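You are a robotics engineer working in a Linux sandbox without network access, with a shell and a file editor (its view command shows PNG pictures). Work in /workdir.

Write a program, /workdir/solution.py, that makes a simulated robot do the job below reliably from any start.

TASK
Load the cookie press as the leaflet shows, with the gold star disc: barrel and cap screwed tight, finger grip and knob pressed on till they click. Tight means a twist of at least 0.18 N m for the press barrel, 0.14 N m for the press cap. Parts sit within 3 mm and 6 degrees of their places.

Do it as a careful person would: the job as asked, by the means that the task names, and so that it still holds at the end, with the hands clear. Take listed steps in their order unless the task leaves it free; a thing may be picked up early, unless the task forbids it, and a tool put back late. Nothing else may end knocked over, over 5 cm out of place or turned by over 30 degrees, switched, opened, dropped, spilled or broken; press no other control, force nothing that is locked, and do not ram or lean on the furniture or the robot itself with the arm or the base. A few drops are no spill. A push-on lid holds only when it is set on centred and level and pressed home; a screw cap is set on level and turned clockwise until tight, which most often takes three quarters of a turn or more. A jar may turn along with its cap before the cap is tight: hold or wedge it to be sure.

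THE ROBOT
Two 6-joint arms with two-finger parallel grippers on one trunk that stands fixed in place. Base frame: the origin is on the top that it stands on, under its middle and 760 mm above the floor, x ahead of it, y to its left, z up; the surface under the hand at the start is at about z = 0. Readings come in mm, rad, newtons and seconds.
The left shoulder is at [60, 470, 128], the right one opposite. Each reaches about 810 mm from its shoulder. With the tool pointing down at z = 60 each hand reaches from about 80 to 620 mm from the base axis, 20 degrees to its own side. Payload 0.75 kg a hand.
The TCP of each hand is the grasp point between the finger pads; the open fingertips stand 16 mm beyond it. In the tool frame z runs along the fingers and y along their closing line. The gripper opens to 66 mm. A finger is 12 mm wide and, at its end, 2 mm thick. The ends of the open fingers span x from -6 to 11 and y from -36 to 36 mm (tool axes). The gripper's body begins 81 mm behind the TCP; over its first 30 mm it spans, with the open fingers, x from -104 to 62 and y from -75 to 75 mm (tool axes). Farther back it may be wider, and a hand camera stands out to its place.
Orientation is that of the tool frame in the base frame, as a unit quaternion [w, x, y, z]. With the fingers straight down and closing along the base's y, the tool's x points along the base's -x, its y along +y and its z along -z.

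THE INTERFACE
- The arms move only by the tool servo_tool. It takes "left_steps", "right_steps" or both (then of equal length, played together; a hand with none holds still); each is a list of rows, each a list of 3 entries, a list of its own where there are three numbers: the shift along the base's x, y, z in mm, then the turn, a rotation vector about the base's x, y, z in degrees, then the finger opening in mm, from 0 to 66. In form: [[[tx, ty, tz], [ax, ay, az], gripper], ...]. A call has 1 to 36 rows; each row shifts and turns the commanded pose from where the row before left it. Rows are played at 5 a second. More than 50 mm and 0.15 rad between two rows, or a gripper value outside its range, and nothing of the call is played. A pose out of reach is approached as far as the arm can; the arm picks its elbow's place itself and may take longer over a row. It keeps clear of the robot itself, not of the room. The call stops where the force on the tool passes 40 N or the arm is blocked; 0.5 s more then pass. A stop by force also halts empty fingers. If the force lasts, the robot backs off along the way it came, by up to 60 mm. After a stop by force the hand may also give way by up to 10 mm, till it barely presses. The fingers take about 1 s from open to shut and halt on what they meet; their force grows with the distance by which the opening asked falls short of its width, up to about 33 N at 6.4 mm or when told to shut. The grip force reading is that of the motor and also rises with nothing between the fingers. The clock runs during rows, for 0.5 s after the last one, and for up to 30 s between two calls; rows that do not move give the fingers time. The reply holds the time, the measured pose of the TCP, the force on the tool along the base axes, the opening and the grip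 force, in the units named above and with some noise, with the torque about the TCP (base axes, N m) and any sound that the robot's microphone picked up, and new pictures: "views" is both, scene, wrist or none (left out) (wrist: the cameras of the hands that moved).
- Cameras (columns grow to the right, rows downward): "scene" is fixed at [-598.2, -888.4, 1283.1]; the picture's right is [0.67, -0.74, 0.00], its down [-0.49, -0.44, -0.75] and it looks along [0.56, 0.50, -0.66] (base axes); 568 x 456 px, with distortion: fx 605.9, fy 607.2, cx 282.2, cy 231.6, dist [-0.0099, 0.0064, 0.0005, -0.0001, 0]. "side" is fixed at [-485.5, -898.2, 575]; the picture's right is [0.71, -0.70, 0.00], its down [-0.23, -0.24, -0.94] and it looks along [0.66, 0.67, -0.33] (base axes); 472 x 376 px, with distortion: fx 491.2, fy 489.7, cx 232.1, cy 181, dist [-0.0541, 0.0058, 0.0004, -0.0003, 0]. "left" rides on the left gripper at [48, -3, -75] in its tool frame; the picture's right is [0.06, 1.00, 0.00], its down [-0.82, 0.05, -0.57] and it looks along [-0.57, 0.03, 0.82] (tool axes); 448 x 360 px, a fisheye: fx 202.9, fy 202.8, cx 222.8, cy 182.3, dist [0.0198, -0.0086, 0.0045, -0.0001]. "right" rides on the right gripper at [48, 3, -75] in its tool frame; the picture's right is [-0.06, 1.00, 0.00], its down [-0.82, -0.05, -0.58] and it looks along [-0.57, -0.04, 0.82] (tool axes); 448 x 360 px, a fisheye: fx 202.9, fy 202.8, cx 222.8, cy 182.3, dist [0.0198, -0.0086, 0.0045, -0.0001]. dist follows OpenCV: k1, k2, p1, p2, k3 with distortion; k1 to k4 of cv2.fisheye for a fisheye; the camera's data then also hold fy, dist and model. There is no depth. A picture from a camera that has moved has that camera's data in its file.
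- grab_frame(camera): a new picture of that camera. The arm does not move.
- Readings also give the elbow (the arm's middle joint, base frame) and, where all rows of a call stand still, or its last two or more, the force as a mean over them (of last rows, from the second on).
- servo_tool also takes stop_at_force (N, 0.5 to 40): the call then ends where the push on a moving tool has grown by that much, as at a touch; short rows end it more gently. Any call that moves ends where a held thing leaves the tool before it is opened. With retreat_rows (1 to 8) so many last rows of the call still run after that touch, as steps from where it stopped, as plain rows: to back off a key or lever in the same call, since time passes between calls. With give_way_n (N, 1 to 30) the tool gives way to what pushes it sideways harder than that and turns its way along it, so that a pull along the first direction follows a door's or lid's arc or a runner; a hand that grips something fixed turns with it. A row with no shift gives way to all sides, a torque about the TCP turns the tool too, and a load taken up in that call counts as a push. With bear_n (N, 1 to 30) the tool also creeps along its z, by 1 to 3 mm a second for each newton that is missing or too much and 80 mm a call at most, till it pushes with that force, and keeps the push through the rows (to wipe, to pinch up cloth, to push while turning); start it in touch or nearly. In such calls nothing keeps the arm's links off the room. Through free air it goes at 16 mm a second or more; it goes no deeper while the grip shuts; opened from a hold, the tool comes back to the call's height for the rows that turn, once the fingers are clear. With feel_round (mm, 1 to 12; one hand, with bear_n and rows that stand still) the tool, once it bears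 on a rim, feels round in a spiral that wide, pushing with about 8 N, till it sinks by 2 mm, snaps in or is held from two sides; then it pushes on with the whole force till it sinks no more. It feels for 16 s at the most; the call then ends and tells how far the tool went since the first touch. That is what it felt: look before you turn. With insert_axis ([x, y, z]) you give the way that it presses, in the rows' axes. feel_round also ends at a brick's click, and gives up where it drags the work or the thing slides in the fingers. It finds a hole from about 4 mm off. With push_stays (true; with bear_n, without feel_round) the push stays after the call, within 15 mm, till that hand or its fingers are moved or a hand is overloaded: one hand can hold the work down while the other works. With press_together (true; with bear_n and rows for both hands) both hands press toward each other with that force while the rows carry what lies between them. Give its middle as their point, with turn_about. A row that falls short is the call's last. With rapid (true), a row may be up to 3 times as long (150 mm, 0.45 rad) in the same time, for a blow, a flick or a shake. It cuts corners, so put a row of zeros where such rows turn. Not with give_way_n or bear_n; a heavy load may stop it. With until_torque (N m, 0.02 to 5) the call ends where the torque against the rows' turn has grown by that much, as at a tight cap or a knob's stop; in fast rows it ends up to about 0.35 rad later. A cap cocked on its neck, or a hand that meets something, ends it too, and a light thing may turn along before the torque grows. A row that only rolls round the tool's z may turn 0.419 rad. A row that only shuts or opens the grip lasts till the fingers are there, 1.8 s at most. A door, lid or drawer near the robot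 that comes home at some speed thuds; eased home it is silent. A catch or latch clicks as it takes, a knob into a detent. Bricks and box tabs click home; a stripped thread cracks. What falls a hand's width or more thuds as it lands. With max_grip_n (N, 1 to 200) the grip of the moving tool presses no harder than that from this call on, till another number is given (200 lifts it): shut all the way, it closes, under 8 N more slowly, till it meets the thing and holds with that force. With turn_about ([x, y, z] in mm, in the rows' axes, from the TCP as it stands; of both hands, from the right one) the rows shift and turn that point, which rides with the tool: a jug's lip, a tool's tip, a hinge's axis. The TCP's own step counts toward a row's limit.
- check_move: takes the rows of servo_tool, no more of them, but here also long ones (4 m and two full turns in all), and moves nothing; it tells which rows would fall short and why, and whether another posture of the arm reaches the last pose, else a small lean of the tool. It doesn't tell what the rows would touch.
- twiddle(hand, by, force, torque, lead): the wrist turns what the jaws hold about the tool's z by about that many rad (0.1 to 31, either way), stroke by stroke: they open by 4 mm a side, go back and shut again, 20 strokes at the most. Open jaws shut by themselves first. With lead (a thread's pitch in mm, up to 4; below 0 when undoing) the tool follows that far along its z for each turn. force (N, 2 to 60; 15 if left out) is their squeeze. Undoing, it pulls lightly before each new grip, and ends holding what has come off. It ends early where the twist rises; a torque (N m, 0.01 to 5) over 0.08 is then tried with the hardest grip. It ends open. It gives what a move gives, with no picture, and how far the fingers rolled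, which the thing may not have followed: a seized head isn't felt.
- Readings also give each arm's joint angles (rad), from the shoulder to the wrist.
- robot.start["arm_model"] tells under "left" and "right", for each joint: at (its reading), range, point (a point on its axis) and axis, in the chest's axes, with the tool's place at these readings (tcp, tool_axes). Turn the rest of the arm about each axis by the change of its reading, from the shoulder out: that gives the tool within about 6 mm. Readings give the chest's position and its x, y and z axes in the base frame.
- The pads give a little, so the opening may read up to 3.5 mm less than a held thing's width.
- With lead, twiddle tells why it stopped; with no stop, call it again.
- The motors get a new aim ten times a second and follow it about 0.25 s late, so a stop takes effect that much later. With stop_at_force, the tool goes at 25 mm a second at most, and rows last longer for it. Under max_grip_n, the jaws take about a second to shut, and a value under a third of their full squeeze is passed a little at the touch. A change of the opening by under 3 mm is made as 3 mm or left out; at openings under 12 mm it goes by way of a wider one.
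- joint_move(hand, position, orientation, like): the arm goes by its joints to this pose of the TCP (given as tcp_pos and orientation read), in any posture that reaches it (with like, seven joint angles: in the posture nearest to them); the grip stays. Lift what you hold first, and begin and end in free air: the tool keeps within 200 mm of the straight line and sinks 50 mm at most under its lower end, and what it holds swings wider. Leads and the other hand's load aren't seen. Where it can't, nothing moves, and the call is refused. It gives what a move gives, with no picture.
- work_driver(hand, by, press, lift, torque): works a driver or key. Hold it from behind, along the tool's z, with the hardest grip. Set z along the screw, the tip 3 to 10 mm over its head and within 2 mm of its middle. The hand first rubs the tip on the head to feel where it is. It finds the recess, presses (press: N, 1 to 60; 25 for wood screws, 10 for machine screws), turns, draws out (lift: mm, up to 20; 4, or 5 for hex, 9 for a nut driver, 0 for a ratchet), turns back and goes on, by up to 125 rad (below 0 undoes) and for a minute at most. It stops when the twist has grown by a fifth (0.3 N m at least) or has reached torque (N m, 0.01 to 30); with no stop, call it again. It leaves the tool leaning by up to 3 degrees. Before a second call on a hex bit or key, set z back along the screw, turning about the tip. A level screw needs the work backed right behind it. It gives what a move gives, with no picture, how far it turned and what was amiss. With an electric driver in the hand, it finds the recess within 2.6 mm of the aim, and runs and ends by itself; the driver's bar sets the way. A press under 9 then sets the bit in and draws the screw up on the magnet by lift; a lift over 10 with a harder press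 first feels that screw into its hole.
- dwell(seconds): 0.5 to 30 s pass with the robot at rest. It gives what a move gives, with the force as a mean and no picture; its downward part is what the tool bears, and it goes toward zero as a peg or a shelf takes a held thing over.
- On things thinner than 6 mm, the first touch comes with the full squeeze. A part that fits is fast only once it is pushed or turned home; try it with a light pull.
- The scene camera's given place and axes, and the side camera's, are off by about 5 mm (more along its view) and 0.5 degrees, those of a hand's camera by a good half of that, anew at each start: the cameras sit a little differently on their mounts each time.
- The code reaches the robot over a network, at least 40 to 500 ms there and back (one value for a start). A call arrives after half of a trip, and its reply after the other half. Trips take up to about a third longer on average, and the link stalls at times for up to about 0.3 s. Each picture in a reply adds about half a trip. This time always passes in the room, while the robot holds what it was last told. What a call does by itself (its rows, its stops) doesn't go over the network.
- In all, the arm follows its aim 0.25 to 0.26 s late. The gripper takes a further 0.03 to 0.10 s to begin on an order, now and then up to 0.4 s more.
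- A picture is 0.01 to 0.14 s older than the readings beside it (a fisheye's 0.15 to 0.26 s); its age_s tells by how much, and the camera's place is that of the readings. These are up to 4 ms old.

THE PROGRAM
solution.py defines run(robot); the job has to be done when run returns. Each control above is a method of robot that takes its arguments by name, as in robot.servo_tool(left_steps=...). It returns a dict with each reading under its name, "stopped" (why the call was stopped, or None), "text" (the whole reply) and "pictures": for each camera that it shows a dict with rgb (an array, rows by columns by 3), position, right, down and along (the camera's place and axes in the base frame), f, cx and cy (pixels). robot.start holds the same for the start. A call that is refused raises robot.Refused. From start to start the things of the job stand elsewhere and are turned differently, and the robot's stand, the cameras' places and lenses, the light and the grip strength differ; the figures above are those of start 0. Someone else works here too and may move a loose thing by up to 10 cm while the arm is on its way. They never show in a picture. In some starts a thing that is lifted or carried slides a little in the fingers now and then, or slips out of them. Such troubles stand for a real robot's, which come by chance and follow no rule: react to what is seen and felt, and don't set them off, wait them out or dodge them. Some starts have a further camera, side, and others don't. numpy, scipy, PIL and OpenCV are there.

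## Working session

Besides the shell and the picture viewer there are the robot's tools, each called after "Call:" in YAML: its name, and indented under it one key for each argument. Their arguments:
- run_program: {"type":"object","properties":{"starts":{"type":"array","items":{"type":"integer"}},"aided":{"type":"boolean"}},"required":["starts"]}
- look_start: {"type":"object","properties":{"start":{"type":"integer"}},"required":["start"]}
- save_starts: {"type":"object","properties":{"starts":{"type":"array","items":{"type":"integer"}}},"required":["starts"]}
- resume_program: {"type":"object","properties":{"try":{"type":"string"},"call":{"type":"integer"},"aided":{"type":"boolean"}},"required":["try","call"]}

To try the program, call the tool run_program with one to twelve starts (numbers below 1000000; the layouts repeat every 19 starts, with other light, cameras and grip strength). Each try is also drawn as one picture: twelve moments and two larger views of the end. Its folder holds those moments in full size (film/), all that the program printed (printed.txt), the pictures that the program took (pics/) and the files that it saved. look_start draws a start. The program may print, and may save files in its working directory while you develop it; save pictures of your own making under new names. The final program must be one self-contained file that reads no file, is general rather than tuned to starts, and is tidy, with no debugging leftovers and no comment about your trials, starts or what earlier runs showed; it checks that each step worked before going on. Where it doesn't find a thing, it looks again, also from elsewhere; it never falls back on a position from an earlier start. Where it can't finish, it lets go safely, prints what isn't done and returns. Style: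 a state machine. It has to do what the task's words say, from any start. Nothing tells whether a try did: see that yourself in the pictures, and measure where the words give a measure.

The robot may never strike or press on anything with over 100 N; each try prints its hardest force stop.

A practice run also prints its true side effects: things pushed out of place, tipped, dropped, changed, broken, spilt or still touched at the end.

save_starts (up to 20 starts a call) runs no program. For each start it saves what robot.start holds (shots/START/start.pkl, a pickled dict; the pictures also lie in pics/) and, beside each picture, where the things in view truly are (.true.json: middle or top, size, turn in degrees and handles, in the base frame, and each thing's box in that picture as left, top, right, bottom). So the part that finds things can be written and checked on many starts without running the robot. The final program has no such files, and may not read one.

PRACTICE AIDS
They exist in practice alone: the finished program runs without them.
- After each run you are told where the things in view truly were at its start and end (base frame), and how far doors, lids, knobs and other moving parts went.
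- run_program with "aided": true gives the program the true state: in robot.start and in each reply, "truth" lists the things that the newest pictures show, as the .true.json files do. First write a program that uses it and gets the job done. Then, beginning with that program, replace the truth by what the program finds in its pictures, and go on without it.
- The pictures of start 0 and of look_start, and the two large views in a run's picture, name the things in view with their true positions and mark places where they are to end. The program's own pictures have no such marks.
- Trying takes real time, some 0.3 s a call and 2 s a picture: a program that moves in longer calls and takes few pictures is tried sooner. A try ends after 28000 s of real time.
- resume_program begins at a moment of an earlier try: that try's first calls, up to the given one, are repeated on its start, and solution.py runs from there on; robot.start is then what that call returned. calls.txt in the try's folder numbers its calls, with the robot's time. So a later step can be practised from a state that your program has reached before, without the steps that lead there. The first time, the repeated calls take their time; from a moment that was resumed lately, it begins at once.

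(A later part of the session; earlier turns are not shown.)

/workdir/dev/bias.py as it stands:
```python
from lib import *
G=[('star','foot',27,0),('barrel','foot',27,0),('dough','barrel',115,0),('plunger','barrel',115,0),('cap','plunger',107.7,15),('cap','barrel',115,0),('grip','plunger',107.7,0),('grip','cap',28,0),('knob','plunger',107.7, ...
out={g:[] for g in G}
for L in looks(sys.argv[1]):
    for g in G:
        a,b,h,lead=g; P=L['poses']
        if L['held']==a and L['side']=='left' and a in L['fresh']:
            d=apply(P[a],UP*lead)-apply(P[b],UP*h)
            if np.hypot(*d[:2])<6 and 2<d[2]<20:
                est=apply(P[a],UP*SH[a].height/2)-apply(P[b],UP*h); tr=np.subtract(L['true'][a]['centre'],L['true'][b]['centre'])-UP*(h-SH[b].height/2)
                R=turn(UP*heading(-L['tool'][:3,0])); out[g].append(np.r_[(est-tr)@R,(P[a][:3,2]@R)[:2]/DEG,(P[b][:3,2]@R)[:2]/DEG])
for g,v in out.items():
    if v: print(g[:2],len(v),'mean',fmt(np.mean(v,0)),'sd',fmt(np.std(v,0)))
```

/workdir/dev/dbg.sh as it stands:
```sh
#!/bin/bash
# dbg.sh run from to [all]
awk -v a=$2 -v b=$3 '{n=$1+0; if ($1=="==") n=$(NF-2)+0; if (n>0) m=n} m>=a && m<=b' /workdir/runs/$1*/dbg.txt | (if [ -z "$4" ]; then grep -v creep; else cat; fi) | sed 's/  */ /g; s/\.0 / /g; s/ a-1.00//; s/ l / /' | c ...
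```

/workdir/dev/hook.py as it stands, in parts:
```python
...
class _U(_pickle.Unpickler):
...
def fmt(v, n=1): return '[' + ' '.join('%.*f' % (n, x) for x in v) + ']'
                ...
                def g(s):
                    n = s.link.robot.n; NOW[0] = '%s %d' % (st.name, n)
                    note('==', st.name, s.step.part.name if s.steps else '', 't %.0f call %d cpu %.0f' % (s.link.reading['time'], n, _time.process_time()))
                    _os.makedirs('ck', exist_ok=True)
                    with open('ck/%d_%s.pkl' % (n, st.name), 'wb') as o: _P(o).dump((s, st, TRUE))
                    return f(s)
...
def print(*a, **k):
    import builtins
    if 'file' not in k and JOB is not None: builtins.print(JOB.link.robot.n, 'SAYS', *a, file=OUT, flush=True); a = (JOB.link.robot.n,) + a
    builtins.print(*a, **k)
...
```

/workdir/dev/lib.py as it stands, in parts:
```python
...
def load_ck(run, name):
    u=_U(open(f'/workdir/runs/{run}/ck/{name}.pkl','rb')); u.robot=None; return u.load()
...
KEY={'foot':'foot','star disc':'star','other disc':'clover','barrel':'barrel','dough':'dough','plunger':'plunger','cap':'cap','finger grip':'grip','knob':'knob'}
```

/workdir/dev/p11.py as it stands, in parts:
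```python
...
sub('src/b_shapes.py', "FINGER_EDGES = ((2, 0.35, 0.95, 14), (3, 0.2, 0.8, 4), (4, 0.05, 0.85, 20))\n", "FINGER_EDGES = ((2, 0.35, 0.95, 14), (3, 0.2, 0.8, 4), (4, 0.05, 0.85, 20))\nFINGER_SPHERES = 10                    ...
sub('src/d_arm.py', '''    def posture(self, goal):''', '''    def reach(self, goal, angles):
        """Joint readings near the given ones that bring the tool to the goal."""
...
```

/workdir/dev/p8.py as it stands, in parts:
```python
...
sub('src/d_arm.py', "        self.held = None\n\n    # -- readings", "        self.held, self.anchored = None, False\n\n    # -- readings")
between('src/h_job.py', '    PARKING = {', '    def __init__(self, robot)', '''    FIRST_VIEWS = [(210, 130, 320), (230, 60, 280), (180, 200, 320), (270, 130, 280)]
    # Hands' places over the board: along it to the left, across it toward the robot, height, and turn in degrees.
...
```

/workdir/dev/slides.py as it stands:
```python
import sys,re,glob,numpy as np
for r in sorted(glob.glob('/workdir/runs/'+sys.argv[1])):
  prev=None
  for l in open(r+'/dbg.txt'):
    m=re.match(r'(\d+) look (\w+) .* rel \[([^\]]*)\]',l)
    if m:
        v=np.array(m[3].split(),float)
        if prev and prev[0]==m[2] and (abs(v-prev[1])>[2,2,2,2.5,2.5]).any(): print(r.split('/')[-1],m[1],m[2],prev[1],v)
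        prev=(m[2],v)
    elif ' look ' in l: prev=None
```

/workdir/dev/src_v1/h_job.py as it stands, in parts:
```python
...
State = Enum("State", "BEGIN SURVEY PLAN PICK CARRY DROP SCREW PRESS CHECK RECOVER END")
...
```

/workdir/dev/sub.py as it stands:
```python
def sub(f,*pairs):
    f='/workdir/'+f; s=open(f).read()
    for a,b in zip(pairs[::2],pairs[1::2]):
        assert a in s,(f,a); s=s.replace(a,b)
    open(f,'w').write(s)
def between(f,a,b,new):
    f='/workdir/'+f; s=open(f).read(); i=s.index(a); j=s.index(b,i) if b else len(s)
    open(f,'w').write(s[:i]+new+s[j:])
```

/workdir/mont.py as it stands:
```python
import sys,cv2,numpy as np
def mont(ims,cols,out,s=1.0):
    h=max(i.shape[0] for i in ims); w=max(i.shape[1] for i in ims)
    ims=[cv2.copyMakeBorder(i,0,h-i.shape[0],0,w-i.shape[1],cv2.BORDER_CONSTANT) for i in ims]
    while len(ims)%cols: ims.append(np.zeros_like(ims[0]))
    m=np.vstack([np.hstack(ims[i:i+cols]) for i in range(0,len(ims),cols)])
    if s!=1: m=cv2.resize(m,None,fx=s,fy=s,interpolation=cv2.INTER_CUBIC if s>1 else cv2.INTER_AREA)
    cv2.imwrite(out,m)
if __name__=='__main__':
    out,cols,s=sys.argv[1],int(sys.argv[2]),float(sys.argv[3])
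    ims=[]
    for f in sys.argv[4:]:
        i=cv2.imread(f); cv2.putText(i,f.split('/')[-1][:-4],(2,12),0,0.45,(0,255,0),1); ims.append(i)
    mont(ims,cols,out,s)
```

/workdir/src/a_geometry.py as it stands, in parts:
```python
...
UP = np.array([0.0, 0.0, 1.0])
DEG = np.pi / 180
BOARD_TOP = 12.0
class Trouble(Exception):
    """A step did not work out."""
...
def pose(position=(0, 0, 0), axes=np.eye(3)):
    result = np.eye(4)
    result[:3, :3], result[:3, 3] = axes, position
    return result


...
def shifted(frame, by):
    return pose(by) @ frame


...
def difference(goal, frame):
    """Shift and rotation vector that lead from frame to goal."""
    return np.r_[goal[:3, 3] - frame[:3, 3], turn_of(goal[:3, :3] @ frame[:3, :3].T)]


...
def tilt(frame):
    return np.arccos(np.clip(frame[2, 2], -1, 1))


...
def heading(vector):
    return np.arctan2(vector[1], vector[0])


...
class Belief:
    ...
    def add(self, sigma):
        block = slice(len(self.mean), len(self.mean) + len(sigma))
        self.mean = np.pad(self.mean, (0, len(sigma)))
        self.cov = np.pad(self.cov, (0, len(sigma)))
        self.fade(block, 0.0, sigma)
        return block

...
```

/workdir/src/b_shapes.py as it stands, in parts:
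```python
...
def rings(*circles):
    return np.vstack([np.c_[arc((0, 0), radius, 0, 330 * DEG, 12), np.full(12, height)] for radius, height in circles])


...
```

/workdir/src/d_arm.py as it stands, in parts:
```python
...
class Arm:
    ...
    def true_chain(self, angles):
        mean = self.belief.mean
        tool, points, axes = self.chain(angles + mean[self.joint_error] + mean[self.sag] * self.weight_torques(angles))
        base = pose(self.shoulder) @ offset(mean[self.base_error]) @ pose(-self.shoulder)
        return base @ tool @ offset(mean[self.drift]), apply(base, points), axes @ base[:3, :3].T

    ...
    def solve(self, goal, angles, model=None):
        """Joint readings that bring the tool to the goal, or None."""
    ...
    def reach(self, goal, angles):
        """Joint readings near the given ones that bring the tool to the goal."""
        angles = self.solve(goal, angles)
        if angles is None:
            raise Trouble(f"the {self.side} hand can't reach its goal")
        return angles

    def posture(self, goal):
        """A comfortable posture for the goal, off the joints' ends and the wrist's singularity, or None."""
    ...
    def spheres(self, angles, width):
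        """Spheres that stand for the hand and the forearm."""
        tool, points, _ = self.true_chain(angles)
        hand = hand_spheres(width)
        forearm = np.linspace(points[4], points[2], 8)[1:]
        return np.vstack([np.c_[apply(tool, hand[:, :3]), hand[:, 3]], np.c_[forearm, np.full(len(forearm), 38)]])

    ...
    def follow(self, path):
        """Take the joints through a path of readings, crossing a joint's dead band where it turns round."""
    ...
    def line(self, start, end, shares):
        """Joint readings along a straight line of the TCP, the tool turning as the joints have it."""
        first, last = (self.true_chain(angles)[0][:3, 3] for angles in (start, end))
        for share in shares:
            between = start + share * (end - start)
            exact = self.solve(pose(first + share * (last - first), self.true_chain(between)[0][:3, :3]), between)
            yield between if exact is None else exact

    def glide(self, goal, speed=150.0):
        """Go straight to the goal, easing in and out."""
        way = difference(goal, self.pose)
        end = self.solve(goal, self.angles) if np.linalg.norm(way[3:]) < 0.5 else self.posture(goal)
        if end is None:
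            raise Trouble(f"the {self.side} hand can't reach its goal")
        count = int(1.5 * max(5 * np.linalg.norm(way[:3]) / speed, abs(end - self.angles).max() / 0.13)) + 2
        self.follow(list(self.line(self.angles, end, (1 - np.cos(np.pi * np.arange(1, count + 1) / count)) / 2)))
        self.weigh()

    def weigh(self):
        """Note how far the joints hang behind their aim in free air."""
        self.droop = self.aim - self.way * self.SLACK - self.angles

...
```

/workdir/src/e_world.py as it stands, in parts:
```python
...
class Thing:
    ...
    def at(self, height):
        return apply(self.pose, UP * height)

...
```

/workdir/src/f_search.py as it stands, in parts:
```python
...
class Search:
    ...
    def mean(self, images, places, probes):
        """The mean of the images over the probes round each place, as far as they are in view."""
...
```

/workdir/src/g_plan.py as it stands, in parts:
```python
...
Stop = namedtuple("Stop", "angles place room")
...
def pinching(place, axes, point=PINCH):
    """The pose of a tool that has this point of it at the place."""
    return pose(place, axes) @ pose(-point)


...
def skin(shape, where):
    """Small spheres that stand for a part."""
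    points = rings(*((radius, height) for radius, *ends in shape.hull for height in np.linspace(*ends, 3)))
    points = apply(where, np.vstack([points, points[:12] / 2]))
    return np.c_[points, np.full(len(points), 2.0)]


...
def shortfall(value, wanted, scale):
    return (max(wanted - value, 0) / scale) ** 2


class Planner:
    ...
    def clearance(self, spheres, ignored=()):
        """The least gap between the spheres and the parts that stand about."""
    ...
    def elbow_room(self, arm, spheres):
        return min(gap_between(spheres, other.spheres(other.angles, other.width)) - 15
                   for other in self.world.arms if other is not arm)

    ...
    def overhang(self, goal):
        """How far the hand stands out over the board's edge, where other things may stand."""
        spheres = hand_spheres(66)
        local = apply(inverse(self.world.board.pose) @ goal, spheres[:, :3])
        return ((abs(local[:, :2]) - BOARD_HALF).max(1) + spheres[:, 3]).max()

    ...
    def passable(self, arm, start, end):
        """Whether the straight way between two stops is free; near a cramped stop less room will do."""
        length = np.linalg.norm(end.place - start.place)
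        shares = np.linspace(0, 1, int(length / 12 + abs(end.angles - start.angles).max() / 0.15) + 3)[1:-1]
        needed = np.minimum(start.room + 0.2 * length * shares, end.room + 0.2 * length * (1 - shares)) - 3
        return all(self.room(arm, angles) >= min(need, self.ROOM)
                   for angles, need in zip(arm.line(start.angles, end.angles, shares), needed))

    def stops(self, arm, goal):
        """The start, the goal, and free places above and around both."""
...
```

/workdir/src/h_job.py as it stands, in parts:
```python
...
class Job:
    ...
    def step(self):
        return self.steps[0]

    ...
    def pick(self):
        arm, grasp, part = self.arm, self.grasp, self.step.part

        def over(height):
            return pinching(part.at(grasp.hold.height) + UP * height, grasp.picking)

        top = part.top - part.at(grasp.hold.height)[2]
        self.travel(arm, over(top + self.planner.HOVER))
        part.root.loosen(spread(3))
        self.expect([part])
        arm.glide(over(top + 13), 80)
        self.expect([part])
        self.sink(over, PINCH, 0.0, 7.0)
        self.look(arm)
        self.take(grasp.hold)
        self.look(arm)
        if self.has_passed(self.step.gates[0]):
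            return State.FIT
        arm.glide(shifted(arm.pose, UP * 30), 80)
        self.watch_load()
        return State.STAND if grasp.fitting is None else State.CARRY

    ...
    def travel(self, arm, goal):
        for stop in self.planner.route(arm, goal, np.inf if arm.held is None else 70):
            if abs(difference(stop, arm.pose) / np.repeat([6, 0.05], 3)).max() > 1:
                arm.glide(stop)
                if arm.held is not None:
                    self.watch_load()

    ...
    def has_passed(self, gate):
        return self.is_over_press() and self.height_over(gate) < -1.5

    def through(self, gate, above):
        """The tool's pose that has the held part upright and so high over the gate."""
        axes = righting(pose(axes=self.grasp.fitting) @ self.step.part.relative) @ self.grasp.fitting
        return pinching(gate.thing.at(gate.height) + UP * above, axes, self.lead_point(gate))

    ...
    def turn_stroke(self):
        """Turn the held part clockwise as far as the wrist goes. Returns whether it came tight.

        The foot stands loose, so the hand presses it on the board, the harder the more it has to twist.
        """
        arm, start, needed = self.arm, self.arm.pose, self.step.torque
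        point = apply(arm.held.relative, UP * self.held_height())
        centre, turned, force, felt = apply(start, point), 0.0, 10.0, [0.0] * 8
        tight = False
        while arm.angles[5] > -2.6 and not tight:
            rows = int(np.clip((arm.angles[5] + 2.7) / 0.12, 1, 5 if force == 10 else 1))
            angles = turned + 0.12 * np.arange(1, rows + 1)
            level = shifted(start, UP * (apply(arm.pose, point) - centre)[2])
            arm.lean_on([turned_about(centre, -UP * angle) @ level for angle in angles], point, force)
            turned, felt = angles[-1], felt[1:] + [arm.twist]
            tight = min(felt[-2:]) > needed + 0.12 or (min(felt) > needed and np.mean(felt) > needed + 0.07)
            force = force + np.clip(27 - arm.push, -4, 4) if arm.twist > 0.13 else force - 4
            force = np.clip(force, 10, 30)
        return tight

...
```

```bash
cd /workdir; cat > dev/t34.py <<'EOF'
exec(open('/workdir/dev/lib.py').read())
def terms(P,arm,angles):
    sp=arm.spheres(angles,arm.width)
    if arm.held is not None: sp=np.vstack([sp, skin(arm.held.shape, arm.true_chain(angles)[0] @ arm.held.relative)])
    per={KEY[p.name]:P.clearance(sp,[q for q in P.world.parts if q is not p]) for p in P.world.known_parts if p is not arm.held}
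    k=min(per,key=per.get)
    return '%s %.0f elbow %.0f ground %.0f'%(k,per[k],P.elbow_room(arm,sp),(sp[:,2]-sp[:,3]).min()-BOARD_TOP)
for run,ck in [('021_start40','487_PICK'),('021_start40','495_PICK'),('021_start44','444_PICK'),('021_start46','434_PICK'),('021_start45','421_PICK'),('021_start45','348_RECOVER'),('021_start45','394_RECOVER')]:
    J,st,T=load_ck(run,ck); P=J.planner; arm=J.arm; g=J.grasp; part=J.step.part
    if 'PICK' in ck:
        top=part.top-part.at(g.hold.height)[2]
        goal=pinching(part.at(g.hold.height)+UP*(top+P.HOVER),g.picking)
    else:
        f=J.step.gates[0]; goal=J.through(f,f.lead+30)
    print('==',run,ck,part.name,'at',fmt(part.place,0),'press',fmt(J.world.foot.place,0),'cost %.1f'%g.cost,'goal',fmt(goal[:3,3],0),'yaw %.0f lean %.0f'%(heading(-goal[:3,0])/DEG,180-tilt(goal)/DEG),'start yaw %.0f'%(heading(-arm.pose[:3,0])/DEG),'overhang %.0f %.0f'%(P.overhang(arm.pose),P.overhang(goal)))
    S=P.stops(arm,goal)
    print(len(S),'stops')
    for s in S[:2]: print('  ',fmt(s.place,0),fmt(s.angles,2),'room %.1f'%s.room,terms(P,arm,s.angles))
    for rise in range(25,260,25):
        a=arm.posture(shifted(goal,UP*rise)); print('    up',rise,None if a is None else terms(P,arm,a))
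    print('  into goal:',[fmt(s.place,0) for s in S[2:] if P.passable(arm,s,S[1])][:6])
    print('  from start:',len([fmt(s.place,0) for s in S[2:] if P.passable(arm,S[0],s)]))
EOF
OMP_NUM_THREADS=1 python3 dev/t34.py
```

```text
== 021_start40 487_PICK finger grip at [322 50 12] press [217 54 12] cost 8.9 goal [323 49 70] yaw 109 lean 20 start yaw -71 overhang -23 44
30 stops
   [218 52 250] [1.21 0.07 1.46 -0.03 1.28 -0.09] room 33.2 plunger 33 elbow 205 ground 221
   [323 49 70] [1.05 0.85 0.80 -0.12 1.84 2.89] room 18.0 cap 18 elbow 174 ground 41
    up 25 cap 18 elbow 165 ground 66
    up 50 cap 25 elbow 159 ground 91
    up 75 None
    up 100 None
    up 125 None
    up 150 None
    up 175 None
    up 200 None
    up 225 None
    up 250 None
  into goal: []
  from start: 27
== 021_start40 495_PICK finger grip at [322 50 12] press [217 54 12] cost 8.9 goal [323 49 70] yaw 109 lean 20 start yaw 4 overhang -28 44
33 stops
   [225 181 235] [1.06 -0.09 1.66 -0.05 1.58 1.08] room 76.2 plunger 76 elbow 320 ground 206
   [323 49 70] [1.05 0.85 0.81 -0.12 1.83 2.89] room 18.0 cap 18 elbow 174 ground 41
    up 25 cap 18 elbow 165 ground 66
    up 50 cap 25 elbow 159 ground 91
    up 75 None
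    up 100 None
    up 125 None
    up 150 None
    up 175 None
    up 200 None
    up 225 None
    up 250 None
  into goal: []
  from start: 30
== 021_start44 444_PICK finger grip at [336 104 12] press [226 115 12] cost 7.6 goal [336 105 70] yaw 111 lean 10 start yaw 96 overhang -29 39
27 stops
   [228 111 250] [1.14 0.13 1.33 -0.03 1.73 2.81] room 33.0 plunger 33 elbow 212 ground 221
   [336 105 70] [0.95 0.53 1.34 -0.07 1.49 2.89] room 18.1 cap 18 elbow 199 ground 41
    up 25 cap 18 elbow 193 ground 66
    up 50 cap 28 elbow 188 ground 91
    up 75 cap 37 elbow 185 ground 116
    up 100 plunger 44 elbow 185 ground 141
    up 125 plunger 53 elbow 182 ground 166
    up 150 plunger 62 elbow 179 ground 191
    up 175 plunger 74 elbow 178 ground 216
    up 200 None
    up 225 None
    up 250 None
  into goal: []
  from start: 20
== 021_start46 434_PICK finger grip at [291 132 12] press [185 128 12] cost 17.4 goal [291 131 70] yaw 102 lean 20 start yaw 84 overhang -28 35
33 stops
   [183 125 249] [1.24 0.02 1.47 -0.02 1.63 2.77] room 32.8 plunger 33 elbow 208 ground 221
   [291 131 70] [1.04 0.49 1.44 -0.13 1.52 2.91] room 8.7 cap 9 elbow 168 ground 41
    up 25 cap 8 elbow 159 ground 66
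    up 50 cap 19 elbow 153 ground 91
    up 75 cap 28 elbow 149 ground 116
    up 100 plunger 33 elbow 148 ground 141
    up 125 plunger 43 elbow 150 ground 166
    up 150 plunger 53 elbow 154 ground 191
    up 175 plunger 66 elbow 158 ground 216
    up 200 None
    up 225 None
    up 250 None
  into goal: []
  from start: 26
== 021_start45 421_PICK cap at [149 -82 12] press [193 4 12] cost 2.3 goal [150 -82 87] yaw 12 lean 10 start yaw -37 overhang -37 14
13 stops
   [193 25 260] [1.28 0.42 0.89 -0.03 1.82 0.61] room 35.0 plunger 35 elbow 203 ground 231
   [150 -82 87] [1.47 0.83 0.76 -0.19 1.55 1.65] room 20.5 barrel 21 elbow 131 ground 58
    up 25 barrel 28 elbow 119 ground 83
    up 50 barrel 35 elbow 109 ground 108
    up 75 None
    up 100 None
    up 125 None
    up 150 None
    up 175 None
    up 200 None
    up 225 None
    up 250 None
  into goal: ['[150 -82 112]', '[150 -82 137]']
  from start: 9
== 021_start45 348_RECOVER cap at [140 -101 104] press [194 4 12] cost 2.4 goal [194 3 274] yaw -72 lean 9 start yaw -12 overhang 22 -17
14 stops
   [141 -101 137] [1.49 0.91 0.44 -0.19 1.72 1.21] room 47.7 plunger 48 elbow 100 ground 89
   [194 3 274] [1.30 0.38 0.90 -0.04 1.68 0.01] room 29.4 plunger 29 elbow 173 ground 227
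    up 25 plunger 54 elbow 179 ground 252
    up 50 plunger 79 elbow 187 ground 277
    up 75 None
    up 100 None
    up 125 None
    up 150 None
    up 175 None
    up 200 None
    up 225 None
    up 250 None
  into goal: ['[194 3 299]', '[194 3 324]', '[279 3 274]', '[268 46 274]', '[237 77 274]', '[194 88 274]']
  from start: 0
== 021_start45 394_RECOVER cap at [141 -77 118] press [194 4 12] cost 1.9 goal [194 4 275] yaw -72 lean 10 start yaw 12 overhang 23 -16
18 stops
   [142 -78 151] [1.49 0.92 0.37 -0.21 1.88 1.62] room 40.1 barrel 40 elbow 108 ground 103
   [194 4 275] [1.30 0.37 0.92 -0.04 1.67 0.01] room 29.4 plunger 29 elbow 175 ground 228
    up 25 plunger 54 elbow 181 ground 253
    up 50 plunger 79 elbow 190 ground 278
    up 75 None
    up 100 None
    up 125 None
    up 150 None
    up 175 None
    up 200 None
    up 225 None
    up 250 None
  into goal: ['[194 4 300]', '[194 4 325]', '[184 -4 275]', '[279 4 275]', '[267 47 275]', '[236 78 275]']
  from start: 1
```

```bash
cd /workdir; cat dev/t32.py; cat dev/sub.py; grep -h MOVED runs/*/dbg.txt | head -40
```

```text
from lib import *
import json,time
def truth(s):
    T={}
    for f in glob.glob(f'/workdir/shots/{s}/pics/*.true.json'):
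        for t in json.load(open(f))['things']:
            if t['name'] in NAMES: T.setdefault(NAMES[t['name']],t)
    for f in glob.glob('/workdir/runs/019*/log.pkl'):
        if int(f.split('start')[1].split('/')[0])%19==s: T=truthof(pickle.load(open(f,'rb')))
    if 'board' not in T:
        c=np.mean([t['centre'] for t in T.values()],0); T['board']=dict(centre=np.add(T['foot']['centre'],[20,0,0]) if 'foot' in T else c,yaw=90)
    if 'foot' not in T: T['foot']=dict(centre=np.add(T['board']['centre'],[-20,0,0]),yaw=0)
    return T
def job_of(s):
    J=Job(Stub(pickle.load(open(f'/workdir/shots/{s}/start.pkl','rb')))); w=J.world; T=truth(s)
    for k,t in T.items():
        yaw=t['yaw']*DEG
        if k=='board': yaw=wrapped(yaw-np.pi/2,np.pi)+np.pi/2
        getattr(w,k).put(pose(np.r_[t['centre'][:2],0 if k=='board' else 20 if k in('star','clover') else 12],turn(UP*yaw)),spread(0))
    for a in J.link.arms: a.angles=a.posture(J.over_board(*J.PARKING[a.side]))
    return J,T
if __name__=='__main__':
  for s in range(0,19,9):
    J,T=job_of(s); out=[]; t0=time.time()
    if len(T)<10: print(s,'missing',set(NAMES.values())-set(T))
    if 'foot' not in T: continue
    for st in J.steps:
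        if st.part.known:
            g=min(J.planner.fitting_grasps(J.left,st),key=lambda g:g.cost,default=None)
            out.append('%s:'%st.part.name[:4]+('NONE' if g is None else '%.0f/l%.0f'%(g.cost,180-tilt(g.picking)/DEG)))
        st.part.put(st.onto.pose@pose(UP*st.seat),spread(0),st.onto)
    print(s,'%.1fs'%(time.time()-t0),*out,flush=True)
def sub(f,*pairs):
    f='/workdir/'+f; s=open(f).read()
    for a,b in zip(pairs[::2],pairs[1::2]):
        assert a in s,(f,a); s=s.replace(a,b)
    open(f,'w').write(s)
def between(f,a,b,new):
    f='/workdir/'+f; s=open(f).read(); i=s.index(a); j=s.index(b,i) if b else len(s)
    open(f,'w').write(s[:i]+new+s[j:])
325 MOVED cap [179.0, -66.0, 26.0] [177.0, -147.0, 26.0] tilt 0 hand [229 -44 147]
213 MOVED foot [218.0, 33.0, 26.0] [232.0, 31.0, 26.0] tilt 0 hand [220 32 94]
214 MOVED foot [232.0, 31.0, 26.0] [221.0, 36.0, 27.0] tilt 2 hand [236 35 93]
197 MOVED dough [281.0, 203.0, 51.0] [318.0, 128.0, 51.0] tilt 0 hand [199 12 181]
```

```bash
cd /workdir; cat > /tmp/p.py <<'EOF'
import sys; sys.path.insert(0,'/workdir/dev')
from sub import *
between('src/g_plan.py','    def passable(',None,'''    def hazard(self, arm, start, end):
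        """The detour that it is worth to avoid the straight way between two stops, for passing close to things."""
        count = int(np.linalg.norm(end.place - start.place) / 12 + abs(end.angles - start.angles).max() / 0.15) + 3
        total = 0.0
        for angles in arm.line(start.angles, end.angles, np.linspace(0, 1, count)[1:-1]):
            room = self.room(arm, angles)
            if room < min(start.room, end.room, 12) - 3:
                return np.inf
            total += shortfall(room, self.ROOM, 0.6)
        return total

    def stops(self, arm, goal):
        """The start, the goal, and free places above and around both."""
        start, ends = arm.pose, [arm.angles, arm.posture(goal)]
        if ends[1] is None:
            raise Trouble(f"the {arm.side} hand can't reach its goal")
        poses = [shifted(end, UP * rise) for end in (start, goal) for rise in range(25, 260, 25)]
        poses += [shifted(end, by) for end, other in ((start, goal), (goal, start))
                  for by in rings((85, 0), (85, other[2, 3] - end[2, 3]), (60, 60))]
        farthest = max(self.overhang(start), self.overhang(goal), 15) + 1
        postures = ends + [arm.posture(p) for p in poses if self.overhang(p) < farthest]
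        postures += [end - [0, lift, 0, 0, 0, 0] for end in ends for lift in (0.1, 0.2, 0.3, 0.4)]    # by the shoulder
        stops = [Stop(angles, arm.true_chain(angles)[0][:3, 3], self.room(arm, angles))
                 for angles in postures if angles is not None]
        return stops[:2] + [stop for stop in stops[2:] if stop.room > self.ROOM]

    def route(self, arm, goal, longest_leg):
        """Poses along the best free way to the goal. A leg's hazard is only worked out once it looks promising."""
        stops = self.stops(arm, goal)
        places = np.array([stop.place for stop in stops])
        apart = np.linalg.norm(places[:, None] - places, axis=2)
        queue, reached = [(apart[0, 1], True, [0])], set()
        while queue and queue[0][0] < np.inf:
            cost, weighed, way = heappop(queue)
            last = way[-1]
            if last in reached:
                continue
            if not weighed:
                heappush(queue, (cost + self.hazard(arm, stops[way[-2]], stops[last]), True, way))
            elif last == 1:
                legs = [(stops[a].angles, stops[b].angles, np.linspace(0, 1, int(apart[a, b] / longest_leg) + 2)[1:])
                        for a, b in zip(way, way[1:])]
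                return [arm.true_chain(angles)[0] for leg in legs for angles in arm.line(*leg)]
            else:
                reached.add(last)
                for stop, detour in enumerate(apart[last] + apart[1] - apart[last, 1] + 30):
                    heappush(queue, (cost + detour, False, way + [stop]))
        raise Trouble(f"the {arm.side} hand finds no free way")


''')
EOF
python3 /tmp/p.py
cat > dev/t34.py <<'EOF'
exec(open('/workdir/dev/lib.py').read())
import time
def along(P,arm,route):
    a=arm.angles; out=[]
    for g in route:
        way=difference(g,arm.true_chain(a)[0]); e=arm.solve(g,a) if np.linalg.norm(way[3:])<.5 else arm.posture(g)
        if e is None: out.append('UNREACHABLE'); break
        r=min(P.room(arm,x) for x in arm.line(a,e,np.linspace(0,1,20))); a=e
        out.append('%s l%.0f r%.0f'%(fmt(g[:3,3],0),180-tilt(g)/DEG,r))
    return out
if __name__=='__main__':
  for run,ck in [('021_start40','487_PICK'),('021_start40','495_PICK'),('021_start44','444_PICK'),('021_start46','434_PICK'),('021_start45','421_PICK'),('021_start45','348_RECOVER'),('021_start45','394_RECOVER')]:
    J,st,T=load_ck(run,ck); P=J.planner; arm=J.arm; g=J.grasp; part=J.step.part
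    if 'PICK' in ck:
        top=part.top-part.at(g.hold.height)[2]
        goal=pinching(part.at(g.hold.height)+UP*(top+P.HOVER),g.picking)
    else:
        f=J.step.gates[0]; goal=J.through(f,f.lead+30)
    t0=time.time(); r=P.route(arm,goal,np.inf if arm.held is None else 70)
    print('==',run,ck,'%.1fs'%(time.time()-t0),fmt(arm.pose[:3,3],0),*along(P,arm,r))
EOF
OMP_NUM_THREADS=1 python3 dev/t34.py; grep -l "MOVED foot" runs/*/dbg.txt
```

```text
== 021_start40 487_PICK 2.5s [218 52 250] [321 54 219] l5 r29 [323 49 120] l20 r25 [323 49 70] l20 r18
== 021_start40 495_PICK 2.7s [225 181 235] [299 139 235] l1 r71 [323 49 120] l20 r20 [323 49 70] l20 r18
== 021_start44 444_PICK 1.6s [228 111 250] [336 105 245] l10 r22 [336 105 70] l10 r18
== 021_start46 434_PICK 2.6s [183 125 249] [268 125 249] l0 r21 [291 131 195] l20 r41 [291 131 70] l20 r8
== 021_start45 421_PICK 0.6s [193 25 260] [149 -69 254] l19 r27 [150 -82 87] l10 r21
== 021_start45 348_RECOVER 0.5s [141 -101 137] [141 -94 194] l13 r48 [141 -87 251] l17 r60 [167 -42 263] l13 r25 [194 3 274] l9 r19
== 021_start45 394_RECOVER 0.6s [142 -78 151] [141 -70 205] l10 r38 [141 -62 260] l13 r47 [167 -29 267] l11 r22 [194 4 275] l10 r21
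runs/021_start43/dbg.txt
```

```bash
cd /workdir; cat > /tmp/p.py <<'EOF'
import sys; sys.path.insert(0,'/workdir/dev')
from sub import *
between('src/d_arm.py','    def glide(','    def weigh(','''    def swing(self, end, speed=150.0):
        """Go straight to a posture, easing in and out."""
        length = np.linalg.norm(difference(self.true_chain(end)[0], self.pose)[:3])
        count = int(1.5 * max(5 * length / speed, abs(end - self.angles).max() / 0.13)) + 2
        self.follow(list(self.line(self.angles, end, (1 - np.cos(np.pi * np.arange(1, count + 1) / count)) / 2)))
        self.weigh()

    def glide(self, goal, speed=150.0):
        self.swing(self.reach(goal, self.angles), speed)

''')
sub('src/g_plan.py','return [arm.true_chain(angles)[0] for leg in legs for angles in arm.line(*leg)]','return [angles for leg in legs for angles in arm.line(*leg)]',
 '"""Poses along the best free way to the goal. A leg\'s hazard is only worked out once it looks promising."""','"""Postures along the best free way to the goal. A leg\'s hazard is worked out once it looks promising."""')
sub('src/h_job.py','''        for stop in self.planner.route(arm, goal, np.inf if arm.held is None else 70):
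            if abs(difference(stop, arm.pose) / np.repeat([6, 0.05], 3)).max() > 1:
                arm.glide(stop)
''','''        for angles in self.planner.route(arm, goal, np.inf if arm.held is None else 70):
            if abs(difference(arm.true_chain(angles)[0], arm.pose) / np.repeat([6, 0.05], 3)).max() > 1:
                arm.swing(angles)
''')
EOF
python3 /tmp/p.py; dev/dbg.sh 021_start43 140 222 | cut -c1-150
```

```text
140 lean 10 q6 -2.09 z 59.2 [-1 1.1 0.4] tilt 0.4 F [0.7 2 15.8] Tz 0.02 w 49.8 
141 lean 10 q6 -2.70 z 58.9 [-1 1.4 0.3] tilt 0.4 F [1 -2.5 15.5] Tz 0.00 w 49.8 
142 lean 1 q6 -2.69 z 59.5 [-0 0.7 -0.6] tilt 0.1 F [-0.8 1.7 -4.5] Tz -0.05 w 49.8 
146 grip 66 force 0 F [1.3 -3.3 -1.5] Tz 0.01 w 65.7 
147 look barrel [226.9 34.3 26.8] t1.4 a0.58 (true [226 32 27] y149 t0) foot [226.3 34.9 12.1] t0 a0.79 (true [226 32 12] y-100 t0) 
148 glide [224 36 96] [-0.4 1.1 0.8] yaw 137 lean 0 F [0.4 -1.4 -3.2] Tz -0.01 w 65.7 
151 look barrel [226.8 34.2 26.7] t1.2 a0.64 (true [226 32 27] y149 t0) foot [226.4 34.9 12.1] t0.1 a0.82 (true [226 32 12] y-100 t0) 
159 grip 0 200 force 33.1 F [0.4 -0.6 2.1] Tz -0.06 w 50.2 
160 lean 10 q6 2.10 z 58.8 [-0 0.1 0.5] tilt 0.2 F [-2.5 4.1 11.9] Tz 0.05 w 50.2 
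161 lean 10 q6 1.50 z 58.3 [0.2 0 0.5] tilt 0.2 F [0 0.3 13.1] Tz 0.03 w 50.2 
162 lean 10 q6 0.90 z 58.4 [0 -0.1 -0.1] tilt 0.3 F [-1.7 5 13.8] Tz 0.06 w 50.2 
163 lean 10 q6 0.32 z 56.2 [0 -0.2 2.1] tilt 0.4 F [0 1.3 11.7] Tz 0.15 w 50.2 
164 lean 14 q6 0.21 z 55 [0 -0.1 1.3] tilt 0.4 F [1.4 -2.9 21.3] Tz 0.21 w 50.5 
165 lean 18 q6 0.10 z 54.9 [-0.7 -0.6 0.1] tilt 0.4 F [-0.4 0.4 24.1] Tz 0.37 w 50.2 
166 lean 21 q6 -0.02 z 54.5 [-1.2 -0.6 0.4] tilt 0.4 F [-0.9 1.1 24.5] Tz 0.29 w 50.2 
167 lean 23 q6 -0.14 z 54.5 [-2.1 0.1 -0.0] tilt 0.6 F [0.7 -0.9 29.2] Tz 0.36 w 50.5 
168 lean 21 q6 -0.28 z 54.6 [-0.3 1.5 -0.1] tilt 0.8 F [1.1 -3.2 19.3] Tz 0.16 w 50.5 
169 lean 25 q6 -0.38 z 54.5 [1.1 1.9 0.2] tilt 0.8 F [-1.3 1.5 28.3] Tz 0.33 w 50.5 
170 lean 24 q6 -0.51 z 54.4 [3.4 2.3 0.1] tilt 0.9 F [2.1 -7.9 23.7] Tz 0.13 w 50.5 
171 lean 20 q6 -0.63 z 54.5 [6.4 2.7 -0.2] tilt 0.8 F [-2.9 -1.2 17.5] Tz 0.22 w 50.5 
172 lean 24 q6 -0.73 z 54.5 [5.6 2.1 0.0] tilt 0.8 F [-1.8 0.8 30.0] Tz 0.43 w 50.5 
173 lean 21 q6 -0.87 z 54.4 [5.9 1.8 0.1] tilt 0.8 F [-0.2 -5.2 19.8] Tz 0.22 w 50.5 
174 lean 25 q6 -0.96 z 54.3 [6 1.8 0.1] tilt 0.8 F [-3 2 33.3] Tz 0.47 w 50.5 
175 lean 21 q6 -1.11 z 54.4 [6.5 1.9 -0.1] tilt 0.8 F [-2.7 0.3 19.3] Tz 0.21 w 50.5 
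176 lean 25 q6 -1.21 z 54.3 [6.5 1.6 0.1] tilt 0.8 F [-2.8 2.8 30.4] Tz 0.43 w 50.5 
177 lean 22 q6 -1.35 z 54.4 [7.5 0.1 -0.1] tilt 0.7 F [-1 -4.1 22.8] Tz 0.14 w 50.5 
178 lean 26 q6 -1.46 z 54.3 [7.3 -0.5 0.1] tilt 0.8 F [-3.5 3 31.6] Tz 0.32 w 50.5 
179 lean 22 q6 -1.57 z 54.6 [7.8 -0.4 -0.2] tilt 0.8 F [-4.2 2.8 21.3] Tz 0.29 w 50.5 
180 SAYS Setback: the left arm stopped in row 2 (left hand): the force on the tool passed its limit at 42 N (the readings are from after the stop); th
== RECOVER barrel t 234 call 180 cpu 20
181 grip 0 force 33 F [-1.2 2.4 0.5] Tz 0.00 w 50.5 
== DROP barrel t 235 call 181 cpu 20
182 grip 66 force 0 F [0.3 1.6 -0.5] Tz 0.04 w 66.1 
183 glide [216 33 172] [-0.3 1.1 6.0] yaw -165 lean 1 F [0.1 -1.7 -2.8] Tz 0.03 w 66.1 
184 grip 66 force 0 F [0.9 -0.5 -2.5] Tz 0.00 w 66.1 
== CHECK barrel t 241 call 184 cpu 20
186 glide [227 38 179] [0.1 0.4 -0.6] yaw 84 lean 0 F [1.6 -5.9 0.3] Tz -0.01 w 66.1 
187 look barrel [219.1 35.5 25.6] t0.2 a0.72 (true [218 33 26] y-100 t0) foot [219.6 35.8 12.1] t0.1 a0.68 (true [218 33 12] y119 t0) 
187 SAYS Setback: the barrel isn't fast.
== RECOVER barrel t 253 call 187 cpu 20
188 grip 66 force 0.1 F [1.3 -4.9 -0.5] Tz -0.04 w 66.1 
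189 glide [227 37 204] [-0.3 0.6 -3.7] yaw 84 lean 0 F [2.5 -4.8 0.1] Tz -0.02 w 66.1 
== SURVEY barrel t 256 call 189 cpu 20
190 glide [242 94 300] [1.2 1.3 -0.2] yaw -10 lean 0 F [0.9 -4.1 0.8] Tz 0.03 w 66.1 
191 look barrel [219 35.4 25.4] t0.1 a0.67 (true [218 33 26] y-100 t0) foot [219.5 35.6 12.1] t0.1 a0.71 (true [218 33 12] y119 t0) 
192 glide [240 6 235] [-1.8 -0.5 -0.1] yaw -10 lean 0 F [-3.2 8.5 -3.2] Tz 0.02 w 66.1 
193 look barrel [218.9 35.4 25.4] t0.1 a0.84 (true [218 33 26] y-100 t0) foot [219.4 35.6 12.1] t0.1 a0.72 (true [218 33 12] y119 t0) 
194 glide [263 163 240] [1.6 -0.4 0.0] yaw -10 lean 0 F [3.9 -5.4 2.6] Tz 0.00 w 66.1 
195 look barrel [218.9 35.4 25.5] t0.1 a0.86 (true [218 33 26] y-100 t0) foot [219.4 35.6 12.1] t0.1 a0.80 (true [218 33 12] y119 t0) 
== PLAN barrel t 267 call 195 cpu 22
== PICK barrel t 267 call 195 cpu 22
196 glide [221 33 187] [-0.8 -0.4 0.2] yaw -72 lean 0 F [-1.6 6 -1.9] Tz 0.03 w 66.1 
197 look barrel [218.9 35.1 25.5] t0.1 a0.88 (true [218 33 26] y-100 t0) foot [219.3 35.3 12.1] t0.1 a0.68 (true [218 33 12] y119 t0) 
198 glide [220 32 166] [-0.3 -0.3 -0.7] yaw -72 lean 0 F [-0.4 -0.3 1.9] Tz 0.01 w 66.1 
199 look barrel [218.8 35.3 25.5] t0.1 a0.83 (true [218 33 26] y-100 t0) foot [219.2 35.3 12.1] t0.1 a0.69 (true [218 33 12] y119 t0) 
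210 look barrel [218.8 35.4 25.7] t0.1 a0.87 (true [218 33 26] y-100 t0) foot [219.2 35.3 12.1] t0 a0.79 (true [218 33 12] y119 t0) 
211 grip 0 200 force 32.9 F [-1.4 2.6 1.9] Tz 0.01 w 50.2 
212 look barrel [219.1 35.6 25.7] t0.2 a0.69 (true [218 33 26] y-100 t0) foot [219.2 35.2 12.1] t0 a0.81 (true [218 33 12] y119 t0) rel [2.9 0.2 68.4 
== FIT barrel t 286 call 212 cpu 24
== SCREW barrel t 286 call 212 cpu 24
213 MOVED foot [218.0, 33.0, 26.0] [232.0, 31.0, 26.0] tilt 0 hand [220 32 94]
214 MOVED foot [232.0, 31.0, 26.0] [221.0, 36.0, 27.0] tilt 2 hand [236 35 93]
```

```bash
cd /workdir; cat > dev/screws.py <<'EOF'
import glob,re,sys
for f in sorted(glob.glob(f'/workdir/runs/{sys.argv[1]}/dbg.txt')):
    part=None; rows=[]
    for l in list(open(f))+['== END']:
        if l.startswith('=='):
            if part and rows:
                i=next((i for i,r in enumerate(rows) if r[0]>10),len(rows))
                base=[r[2] for r in rows[:max(i-1,1)]]
                print(f.split('/')[-2][4:].replace('start',''),part[:3],'base %.2f'%(sum(base)/len(base)),' '.join('%d/%d/%d'%(a,b,c*100) for a,b,c,d in rows[max(i-1,0):][-14:]),'miss',rows[-1][3])
            part=l.split()[2] if 'SCREW' in l else None; rows=[]
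        m=re.search(r'lean (\d+) q6 (\S+) z \S+ \[(\S+ \S+) .*F \[\S+ \S+ (\S+)\] Tz (\S+)',l)
        if m and part and int(m[1])>=5: rows.append((int(m[1]),float(m[4]),float(m[5]),m[3]))
EOF
python3 dev/screws.py '02[01]*' | sort -k2,2 -s; python3 dev/screws.py '019*' | sort -k2,2 -s; dev/dbg.sh 021_start43 212 232 | cut -c1-150
```

```text
21 bar base 0.05 10/12/16 14/17/27 18/25/31 19/28/46 miss 0.6 -1.5
24 bar base 0.02 10/9/17 14/18/23 18/19/24 22/29/37 20/17/9 16/10/11 12/10/16 16/22/32 20/25/34 miss -0.2 -0.3
38 bar base 0.05 10/10/16 14/16/18 18/25/28 20/24/36 22/28/44 miss 0.4 0.8
39 bar base 0.04 10/10/19 14/24/31 16/25/28 18/27/26 18/28/35 16/15/19 20/30/40 16/14/18 20/27/38 20/33/44 miss 0.5 -0.4
40 bar base 0.06 10/15/25 14/25/32 15/25/38 miss 0.9 -0.8
41 bar base 0.06 10/11/21 14/17/24 18/27/45 18/23/38 miss 0.5 -1.3
42 bar base 0.03 10/15/19 14/18/25 18/22/28 22/26/37 22/27/34 miss -2.6 -1.5
43 bar base 0.03 21/24/28 23/29/36 21/19/16 25/28/33 24/23/13 20/17/22 24/30/43 21/19/22 25/33/47 21/19/21 25/30/43 22/22/14 26/31/32 22/21/28 miss 7.8 -0.4
43 bar base 0.16 10/10/16 14/13/15 18/16/24 22/18/21 26/24/23 28/21/28 30/24/19 30/35/32 26/33/38 miss 5.7 -2.8
44 bar base 0.06 10/13/21 14/21/30 18/28/49 16/15/27 20/31/40 16/14/20 20/32/41 16/18/25 miss -1.9 -4.2
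45 bar base 0.04 10/10/17 14/18/17 18/19/24 22/33/26 18/16/19 22/30/34 18/16/28 22/32/49 18/14/19 22/25/38 miss 3.1 0.2
46 bar base 0.04 10/13/18 14/17/32 18/18/30 22/33/40 18/15/18 22/28/33 21/22/28 25/30/43 21/18/27 25/30/41 22/21/27 26/34/44 22/21/28 miss -1.2 -3.3
47 bar base 0.04 10/13/23 14/21/26 18/24/42 20/30/39 miss 1.8 0.2
21 cap base 0.06 10/9/20 14/20/19 18/20/16 22/30/30 19/15/30 miss -0.5 -0.3
24 cap base 0.03 10/8/19 14/16/22 18/18/16 22/27/17 22/28/20 20/18/16 24/23/20 28/29/36 26/21/35 miss 0.3 -0.0
38 cap base 0.05 10/9/19 14/17/23 18/19/21 22/31/27 18/14/27 miss 0.5 2.0
39 cap base 0.04 10/10/16 14/16/22 18/17/18 22/26/17 23/27/24 22/22/30 26/31/33 miss -0.3 -1.0
40 cap base 0.05 10/10/19 14/16/16 18/19/10 14/9/16 18/21/27 22/24/26 25/27/22 24/27/14 24/26/25 24/25/32 26/27/41 miss -1.0 -0.7
41 cap base 0.05 10/9/15 14/15/19 18/17/20 22/22/28 26/33/44 miss -0.7 1.2
42 cap base 0.03 10/12/21 14/17/21 18/19/11 14/11/19 18/20/18 22/25/7 18/16/10 14/7/19 18/20/22 22/25/25 23/24/28 26/27/28 miss -1.9 -2.9
43 cap base 0.03 10/8/19 14/14/24 18/18/14 22/24/20 25/28/9 21/12/12 17/8/14 21/21/28 25/23/34 miss 0.2 -2.7
44 cap base 0.05 10/11/21 14/18/19 18/20/23 22/27/27 21/30/38 miss 0.6 -1.0
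45 cap base 0.04 10/8/19 14/18/17 18/19/23 22/22/26 26/26/43 26/31/34 miss -0.2 1.0
46 cap base 0.04 10/11/19 14/18/22 18/27/22 18/27/22 18/23/37 21/27/44 miss -0.8 -1.2
47 cap base 0.04 10/9/21 14/17/21 18/20/26 22/26/26 22/32/27 18/11/23 22/27/35 21/25/38 miss 0.5 0.4
19 bar base 0.05 10/9/19 14/17/1 10/6/8 10/8/19 14/18/26 18/23/35 21/26/40 miss 3.8 2.8
21 bar base 0.05 10/12/18 14/19/28 18/25/34 19/24/45 miss 2.6 0.4
23 bar base 0.03 10/13/25 14/19/22 18/23/36 22/28/39 miss -0.8 -2.3
24 bar base 0.01 10/9/22 14/18/26 18/24/31 20/23/30 24/31/40 20/16/18 24/28/40 22/22/25 26/34/48 22/17/26 26/28/38 24/23/27 28/31/31 24/20/32 miss 1.8 1.1
26 bar base 0.04 10/9/15 14/17/14 18/21/32 22/26/46 miss -3.8 0.5
27 bar base 0.05 10/9/14 14/21/27 18/20/33 22/24/34 miss -1.2 -2.4
30 bar base 0.03 10/13/17 14/22/28 18/24/28 21/24/31 24/30/42 miss -0.6 -1.2
33 bar base 0.03 24/33/48 20/15/23 24/30/41 20/15/17 24/28/33 22/18/20 26/30/42 22/16/27 10/12/22 14/18/28 18/25/27 19/21/26 23/25/34 25/30/39 miss -0.0 -0.5
35 bar base 0.04 10/16/31 14/19/28 18/27/42 17/22/25 21/30/45 17/14/21 21/32/53 17/18/25 miss 4.4 2.8
26 cap base 0.04 10/8/16 14/16/22 18/17/22 22/28/27 20/15/27 miss 0.1 -1.0
27 cap base 0.04 10/10/17 14/19/14 18/20/21 22/27/28 22/25/38 miss 0.2 -0.2
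30 cap base 0.04 10/10/18 14/18/20 18/20/20 22/21/20 26/37/19 22/18/27 26/31/37 miss -0.5 -0.8
33 cap base 0.04 10/10/15 14/19/16 18/21/20 22/22/23 26/29/36 23/17/25 27/35/47 23/19/25 miss 0.4 -0.3
35 cap base 0.05 10/10/17 14/18/1 10/5/7 10/7/13 10/6/16 14/15/20 18/19/30 22/22/30 miss 0.9 -1.1
212 look barrel [219.1 35.6 25.7] t0.2 a0.69 (true [218 33 26] y-100 t0) foot [219.2 35.2 12.1] t0 a0.81 (true [218 33 12] y119 t0) rel [2.9 0.2 68.4 
== FIT barrel t 286 call 212 cpu 24
== SCREW barrel t 286 call 212 cpu 24
213 MOVED foot [218.0, 33.0, 26.0] [232.0, 31.0, 26.0] tilt 0 hand [220 32 94]
214 MOVED foot [232.0, 31.0, 26.0] [221.0, 36.0, 27.0] tilt 2 hand [236 35 93]
223 look barrel [219.2 35.4 25.9] t1.6 a0.57 (true [218 34 26] y51 t1) foot [219.2 35.7 12.1] t0 a0.68 (true [219 34 12] y-89 t1) rel [1.5 0.3 67.5 1.
224 lean 10 q6 2.08 z 80.9 [8.4 1.7 0.4] tilt 0.5 F [-4.2 4.1 10.1] Tz 0.16 w 49.8 
225 lean 14 q6 1.96 z 80.6 [6.8 1.9 0.3] tilt 0.5 F [-4.6 4.7 13.9] Tz 0.15 w 49.8 
226 lean 18 q6 1.85 z 80.2 [6.4 1.2 0.4] tilt 0.4 F [-3.1 1.6 16.3] Tz 0.24 w 49.8 
227 lean 22 q6 1.71 z 75 [5.8 0.3 5.3] tilt 1 F [-3.9 3.3 18.1] Tz 0.21 w 49.8 
228 lean 26 q6 1.61 z 73.7 [5.3 -0.1 1.3] tilt 0.6 F [-2 -1.2 24.8] Tz 0.23 w 49.8 
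229 lean 28 q6 1.48 z 67.9 [5.1 -1.1 5.8] tilt 1.1 F [-4.5 4 21.3] Tz 0.29 w 49.8 
230 lean 30 q6 1.36 z 59.7 [4.8 -2.1 8.2] tilt 1.3 F [-0.3 -2.7 24.9] Tz 0.19 w 49.8 
231 lean 30 q6 1.25 z 55.6 [4.5 -2.8 4.1] tilt 1.2 F [-2 -2 35.2] Tz 0.32 w 49.8 
232 lean 26 q6 1.14 z 55.6 [5.7 -2.8 0.0] tilt 0.9 F [-5.4 9 33.5] Tz 0.38 w 49.8 
```

```bash
cd /workdir; cat > /tmp/p.py <<'EOF'
import sys; sys.path.insert(0,'/workdir/dev')
from sub import *
sub('src/h_job.py','''            tight = min(felt[-2:]) > needed + 0.12 or (min(felt) > needed and np.mean(felt) > needed + 0.07)
            force = force + np.clip(27 - arm.push, -4, 4) if arm.twist > 0.13 else force - 4
            force = np.clip(force, 10, 30)
''','''            tight = sorted(felt)[-2] > needed + 0.13 or (min(felt) > needed and np.mean(felt) > needed + 0.07)
            if max(felt[-2:]) < 0.13:
                force = 10.0
            elif not 26 < arm.push < 34:
                force = min(force + np.clip((27 - arm.push) / 2, -2, 4), 30)
''',
'''        if self.has_passed(self.step.gates[0]):
            return State.FIT
''','''        if self.has_passed(self.step.gates[0]):
            self.grasp = grasp._replace(fitting=grasp.picking)
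            return State.FIT
''')
EOF
python3 /tmp/p.py; python3 dev/bias.py '021*' 2>&1 | tail -30; cd dev; python3 slides.py '021*' | tail -20; cd ..; for s in 38 39 40 41 42 43 44 45 46 47; do echo -n "$s: "; awk '/^==/{ if (p) printf "%s %d | ", p, $(NF-2)-c; p=""; if ($2=="FIT") {p=$3; c=$(NF-2)} }' runs/021_start$s/dbg.txt; echo; done
```

```text
('star', 'foot') 20 mean [-0.1 -0.2 1.2 0.1 0.1 -0.0 -0.0] sd [0.4 0.5 0.3 0.2 0.2 0.0 0.0]
('barrel', 'foot') 19 mean [-0.6 0.2 0.2 -0.0 0.1 0.0 0.0] sd [0.6 0.3 0.4 0.2 0.2 0.0 0.0]
('dough', 'barrel') 20 mean [0.1 -0.1 -0.8 0.2 -0.0 -0.1 -0.0] sd [0.6 0.5 0.3 0.3 0.1 0.0 0.0]
('plunger', 'barrel') 19 mean [-0.2 0.0 -1.4 -0.0 0.0 -0.1 -0.0] sd [0.5 0.5 0.4 0.3 0.1 0.0 0.0]
('cap', 'plunger') 19 mean [-0.0 -0.1 0.2 0.0 0.0 -0.0 0.1] sd [0.5 0.3 0.5 0.2 0.2 0.4 0.2]
('cap', 'barrel') 18 mean [0.0 -0.0 0.3 -0.1 0.0 0.0 0.0] sd [0.5 0.5 0.4 0.2 0.2 0.1 0.0]
('grip', 'plunger') 14 mean [-0.3 -0.3 0.6 0.1 0.0 -0.1 -0.1] sd [0.5 0.4 0.3 0.4 0.2 0.2 0.1]
('grip', 'cap') 16 mean [-0.1 0.1 -0.1 -0.1 0.1 -0.1 0.0] sd [0.2 0.4 0.4 0.3 0.2 0.0 0.0]
('knob', 'plunger') 14 mean [0.3 -0.2 1.3 -0.1 -0.0 -0.5 0.2] sd [0.7 0.6 0.7 0.4 0.2 0.2 0.2]
021_start39 266 plunger [ 26.7  -0.1  76.  -19.1   0.1] [ 30.   -0.2  88.9 -18.5   0.2]
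021_start42 190 dough [ 2.   0.5 70.2  0.9 -0.6] [ 1.9  0.1 73.2  1.1 -0.4]
021_start42 434 grip [  5.6   0.2  17.5 -19.7  -0.1] [  6.3  -0.   20.3 -19.3  -0.6]
021_start43 326 plunger [ 26.8   0.2  78.4 -20.1  -0.1] [ 34.9  -0.6  99.6 -19.8   0.4]
021_start43 378 plunger [ 26.5   0.   75.8 -20.3  -0. ] [ 28.8  -0.2  82.8 -19.9   0.1]
021_start43 576 grip [ 2.3 -0.  15.4  0.1  0.2] [ 2.2  0.  19.6 -0.1  0.2]
021_start44 211 dough [ 0.9 -0.1 70.8  1.   0.1] [ 0.8 -0.3 75.3  1.6 -0. ]
38: star 11 | barrel 16 | dough 38 | plunger 29 | cap 44 | finger 34 | knob 35 | 
39: star 10 | barrel 12 | dough 32 | plunger 27 | cap 48 | finger 33 | knob 25 | 
40: star 9 | barrel 23 | dough 32 | plunger 31 | cap 38 | 
41: star 8 | barrel 16 | dough 35 | plunger 23 | cap 56 | finger 43 | knob 33 | 
42: star 9 | barrel 16 | dough 32 | plunger 24 | cap 33 | finger 35 | knob 32 | 
43: star 13 | barrel 13 | barrel 0 | dough 35 | plunger 28 | cap 38 | finger 38 | knob 32 | 
44: star 12 | barrel 17 | dough 33 | plunger 21 | cap 36 | 
45: star 12 | barrel 13 | dough 30 | plunger 30 | cap 56 | finger 37 | knob 28 | 
46: star 13 | barrel 14 | dough 31 | plunger 31 | cap 36 | 
47: star 12 | barrel 14 | dough 36 | plunger 26 | cap 41 | finger 45 | knob 26 | 
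```

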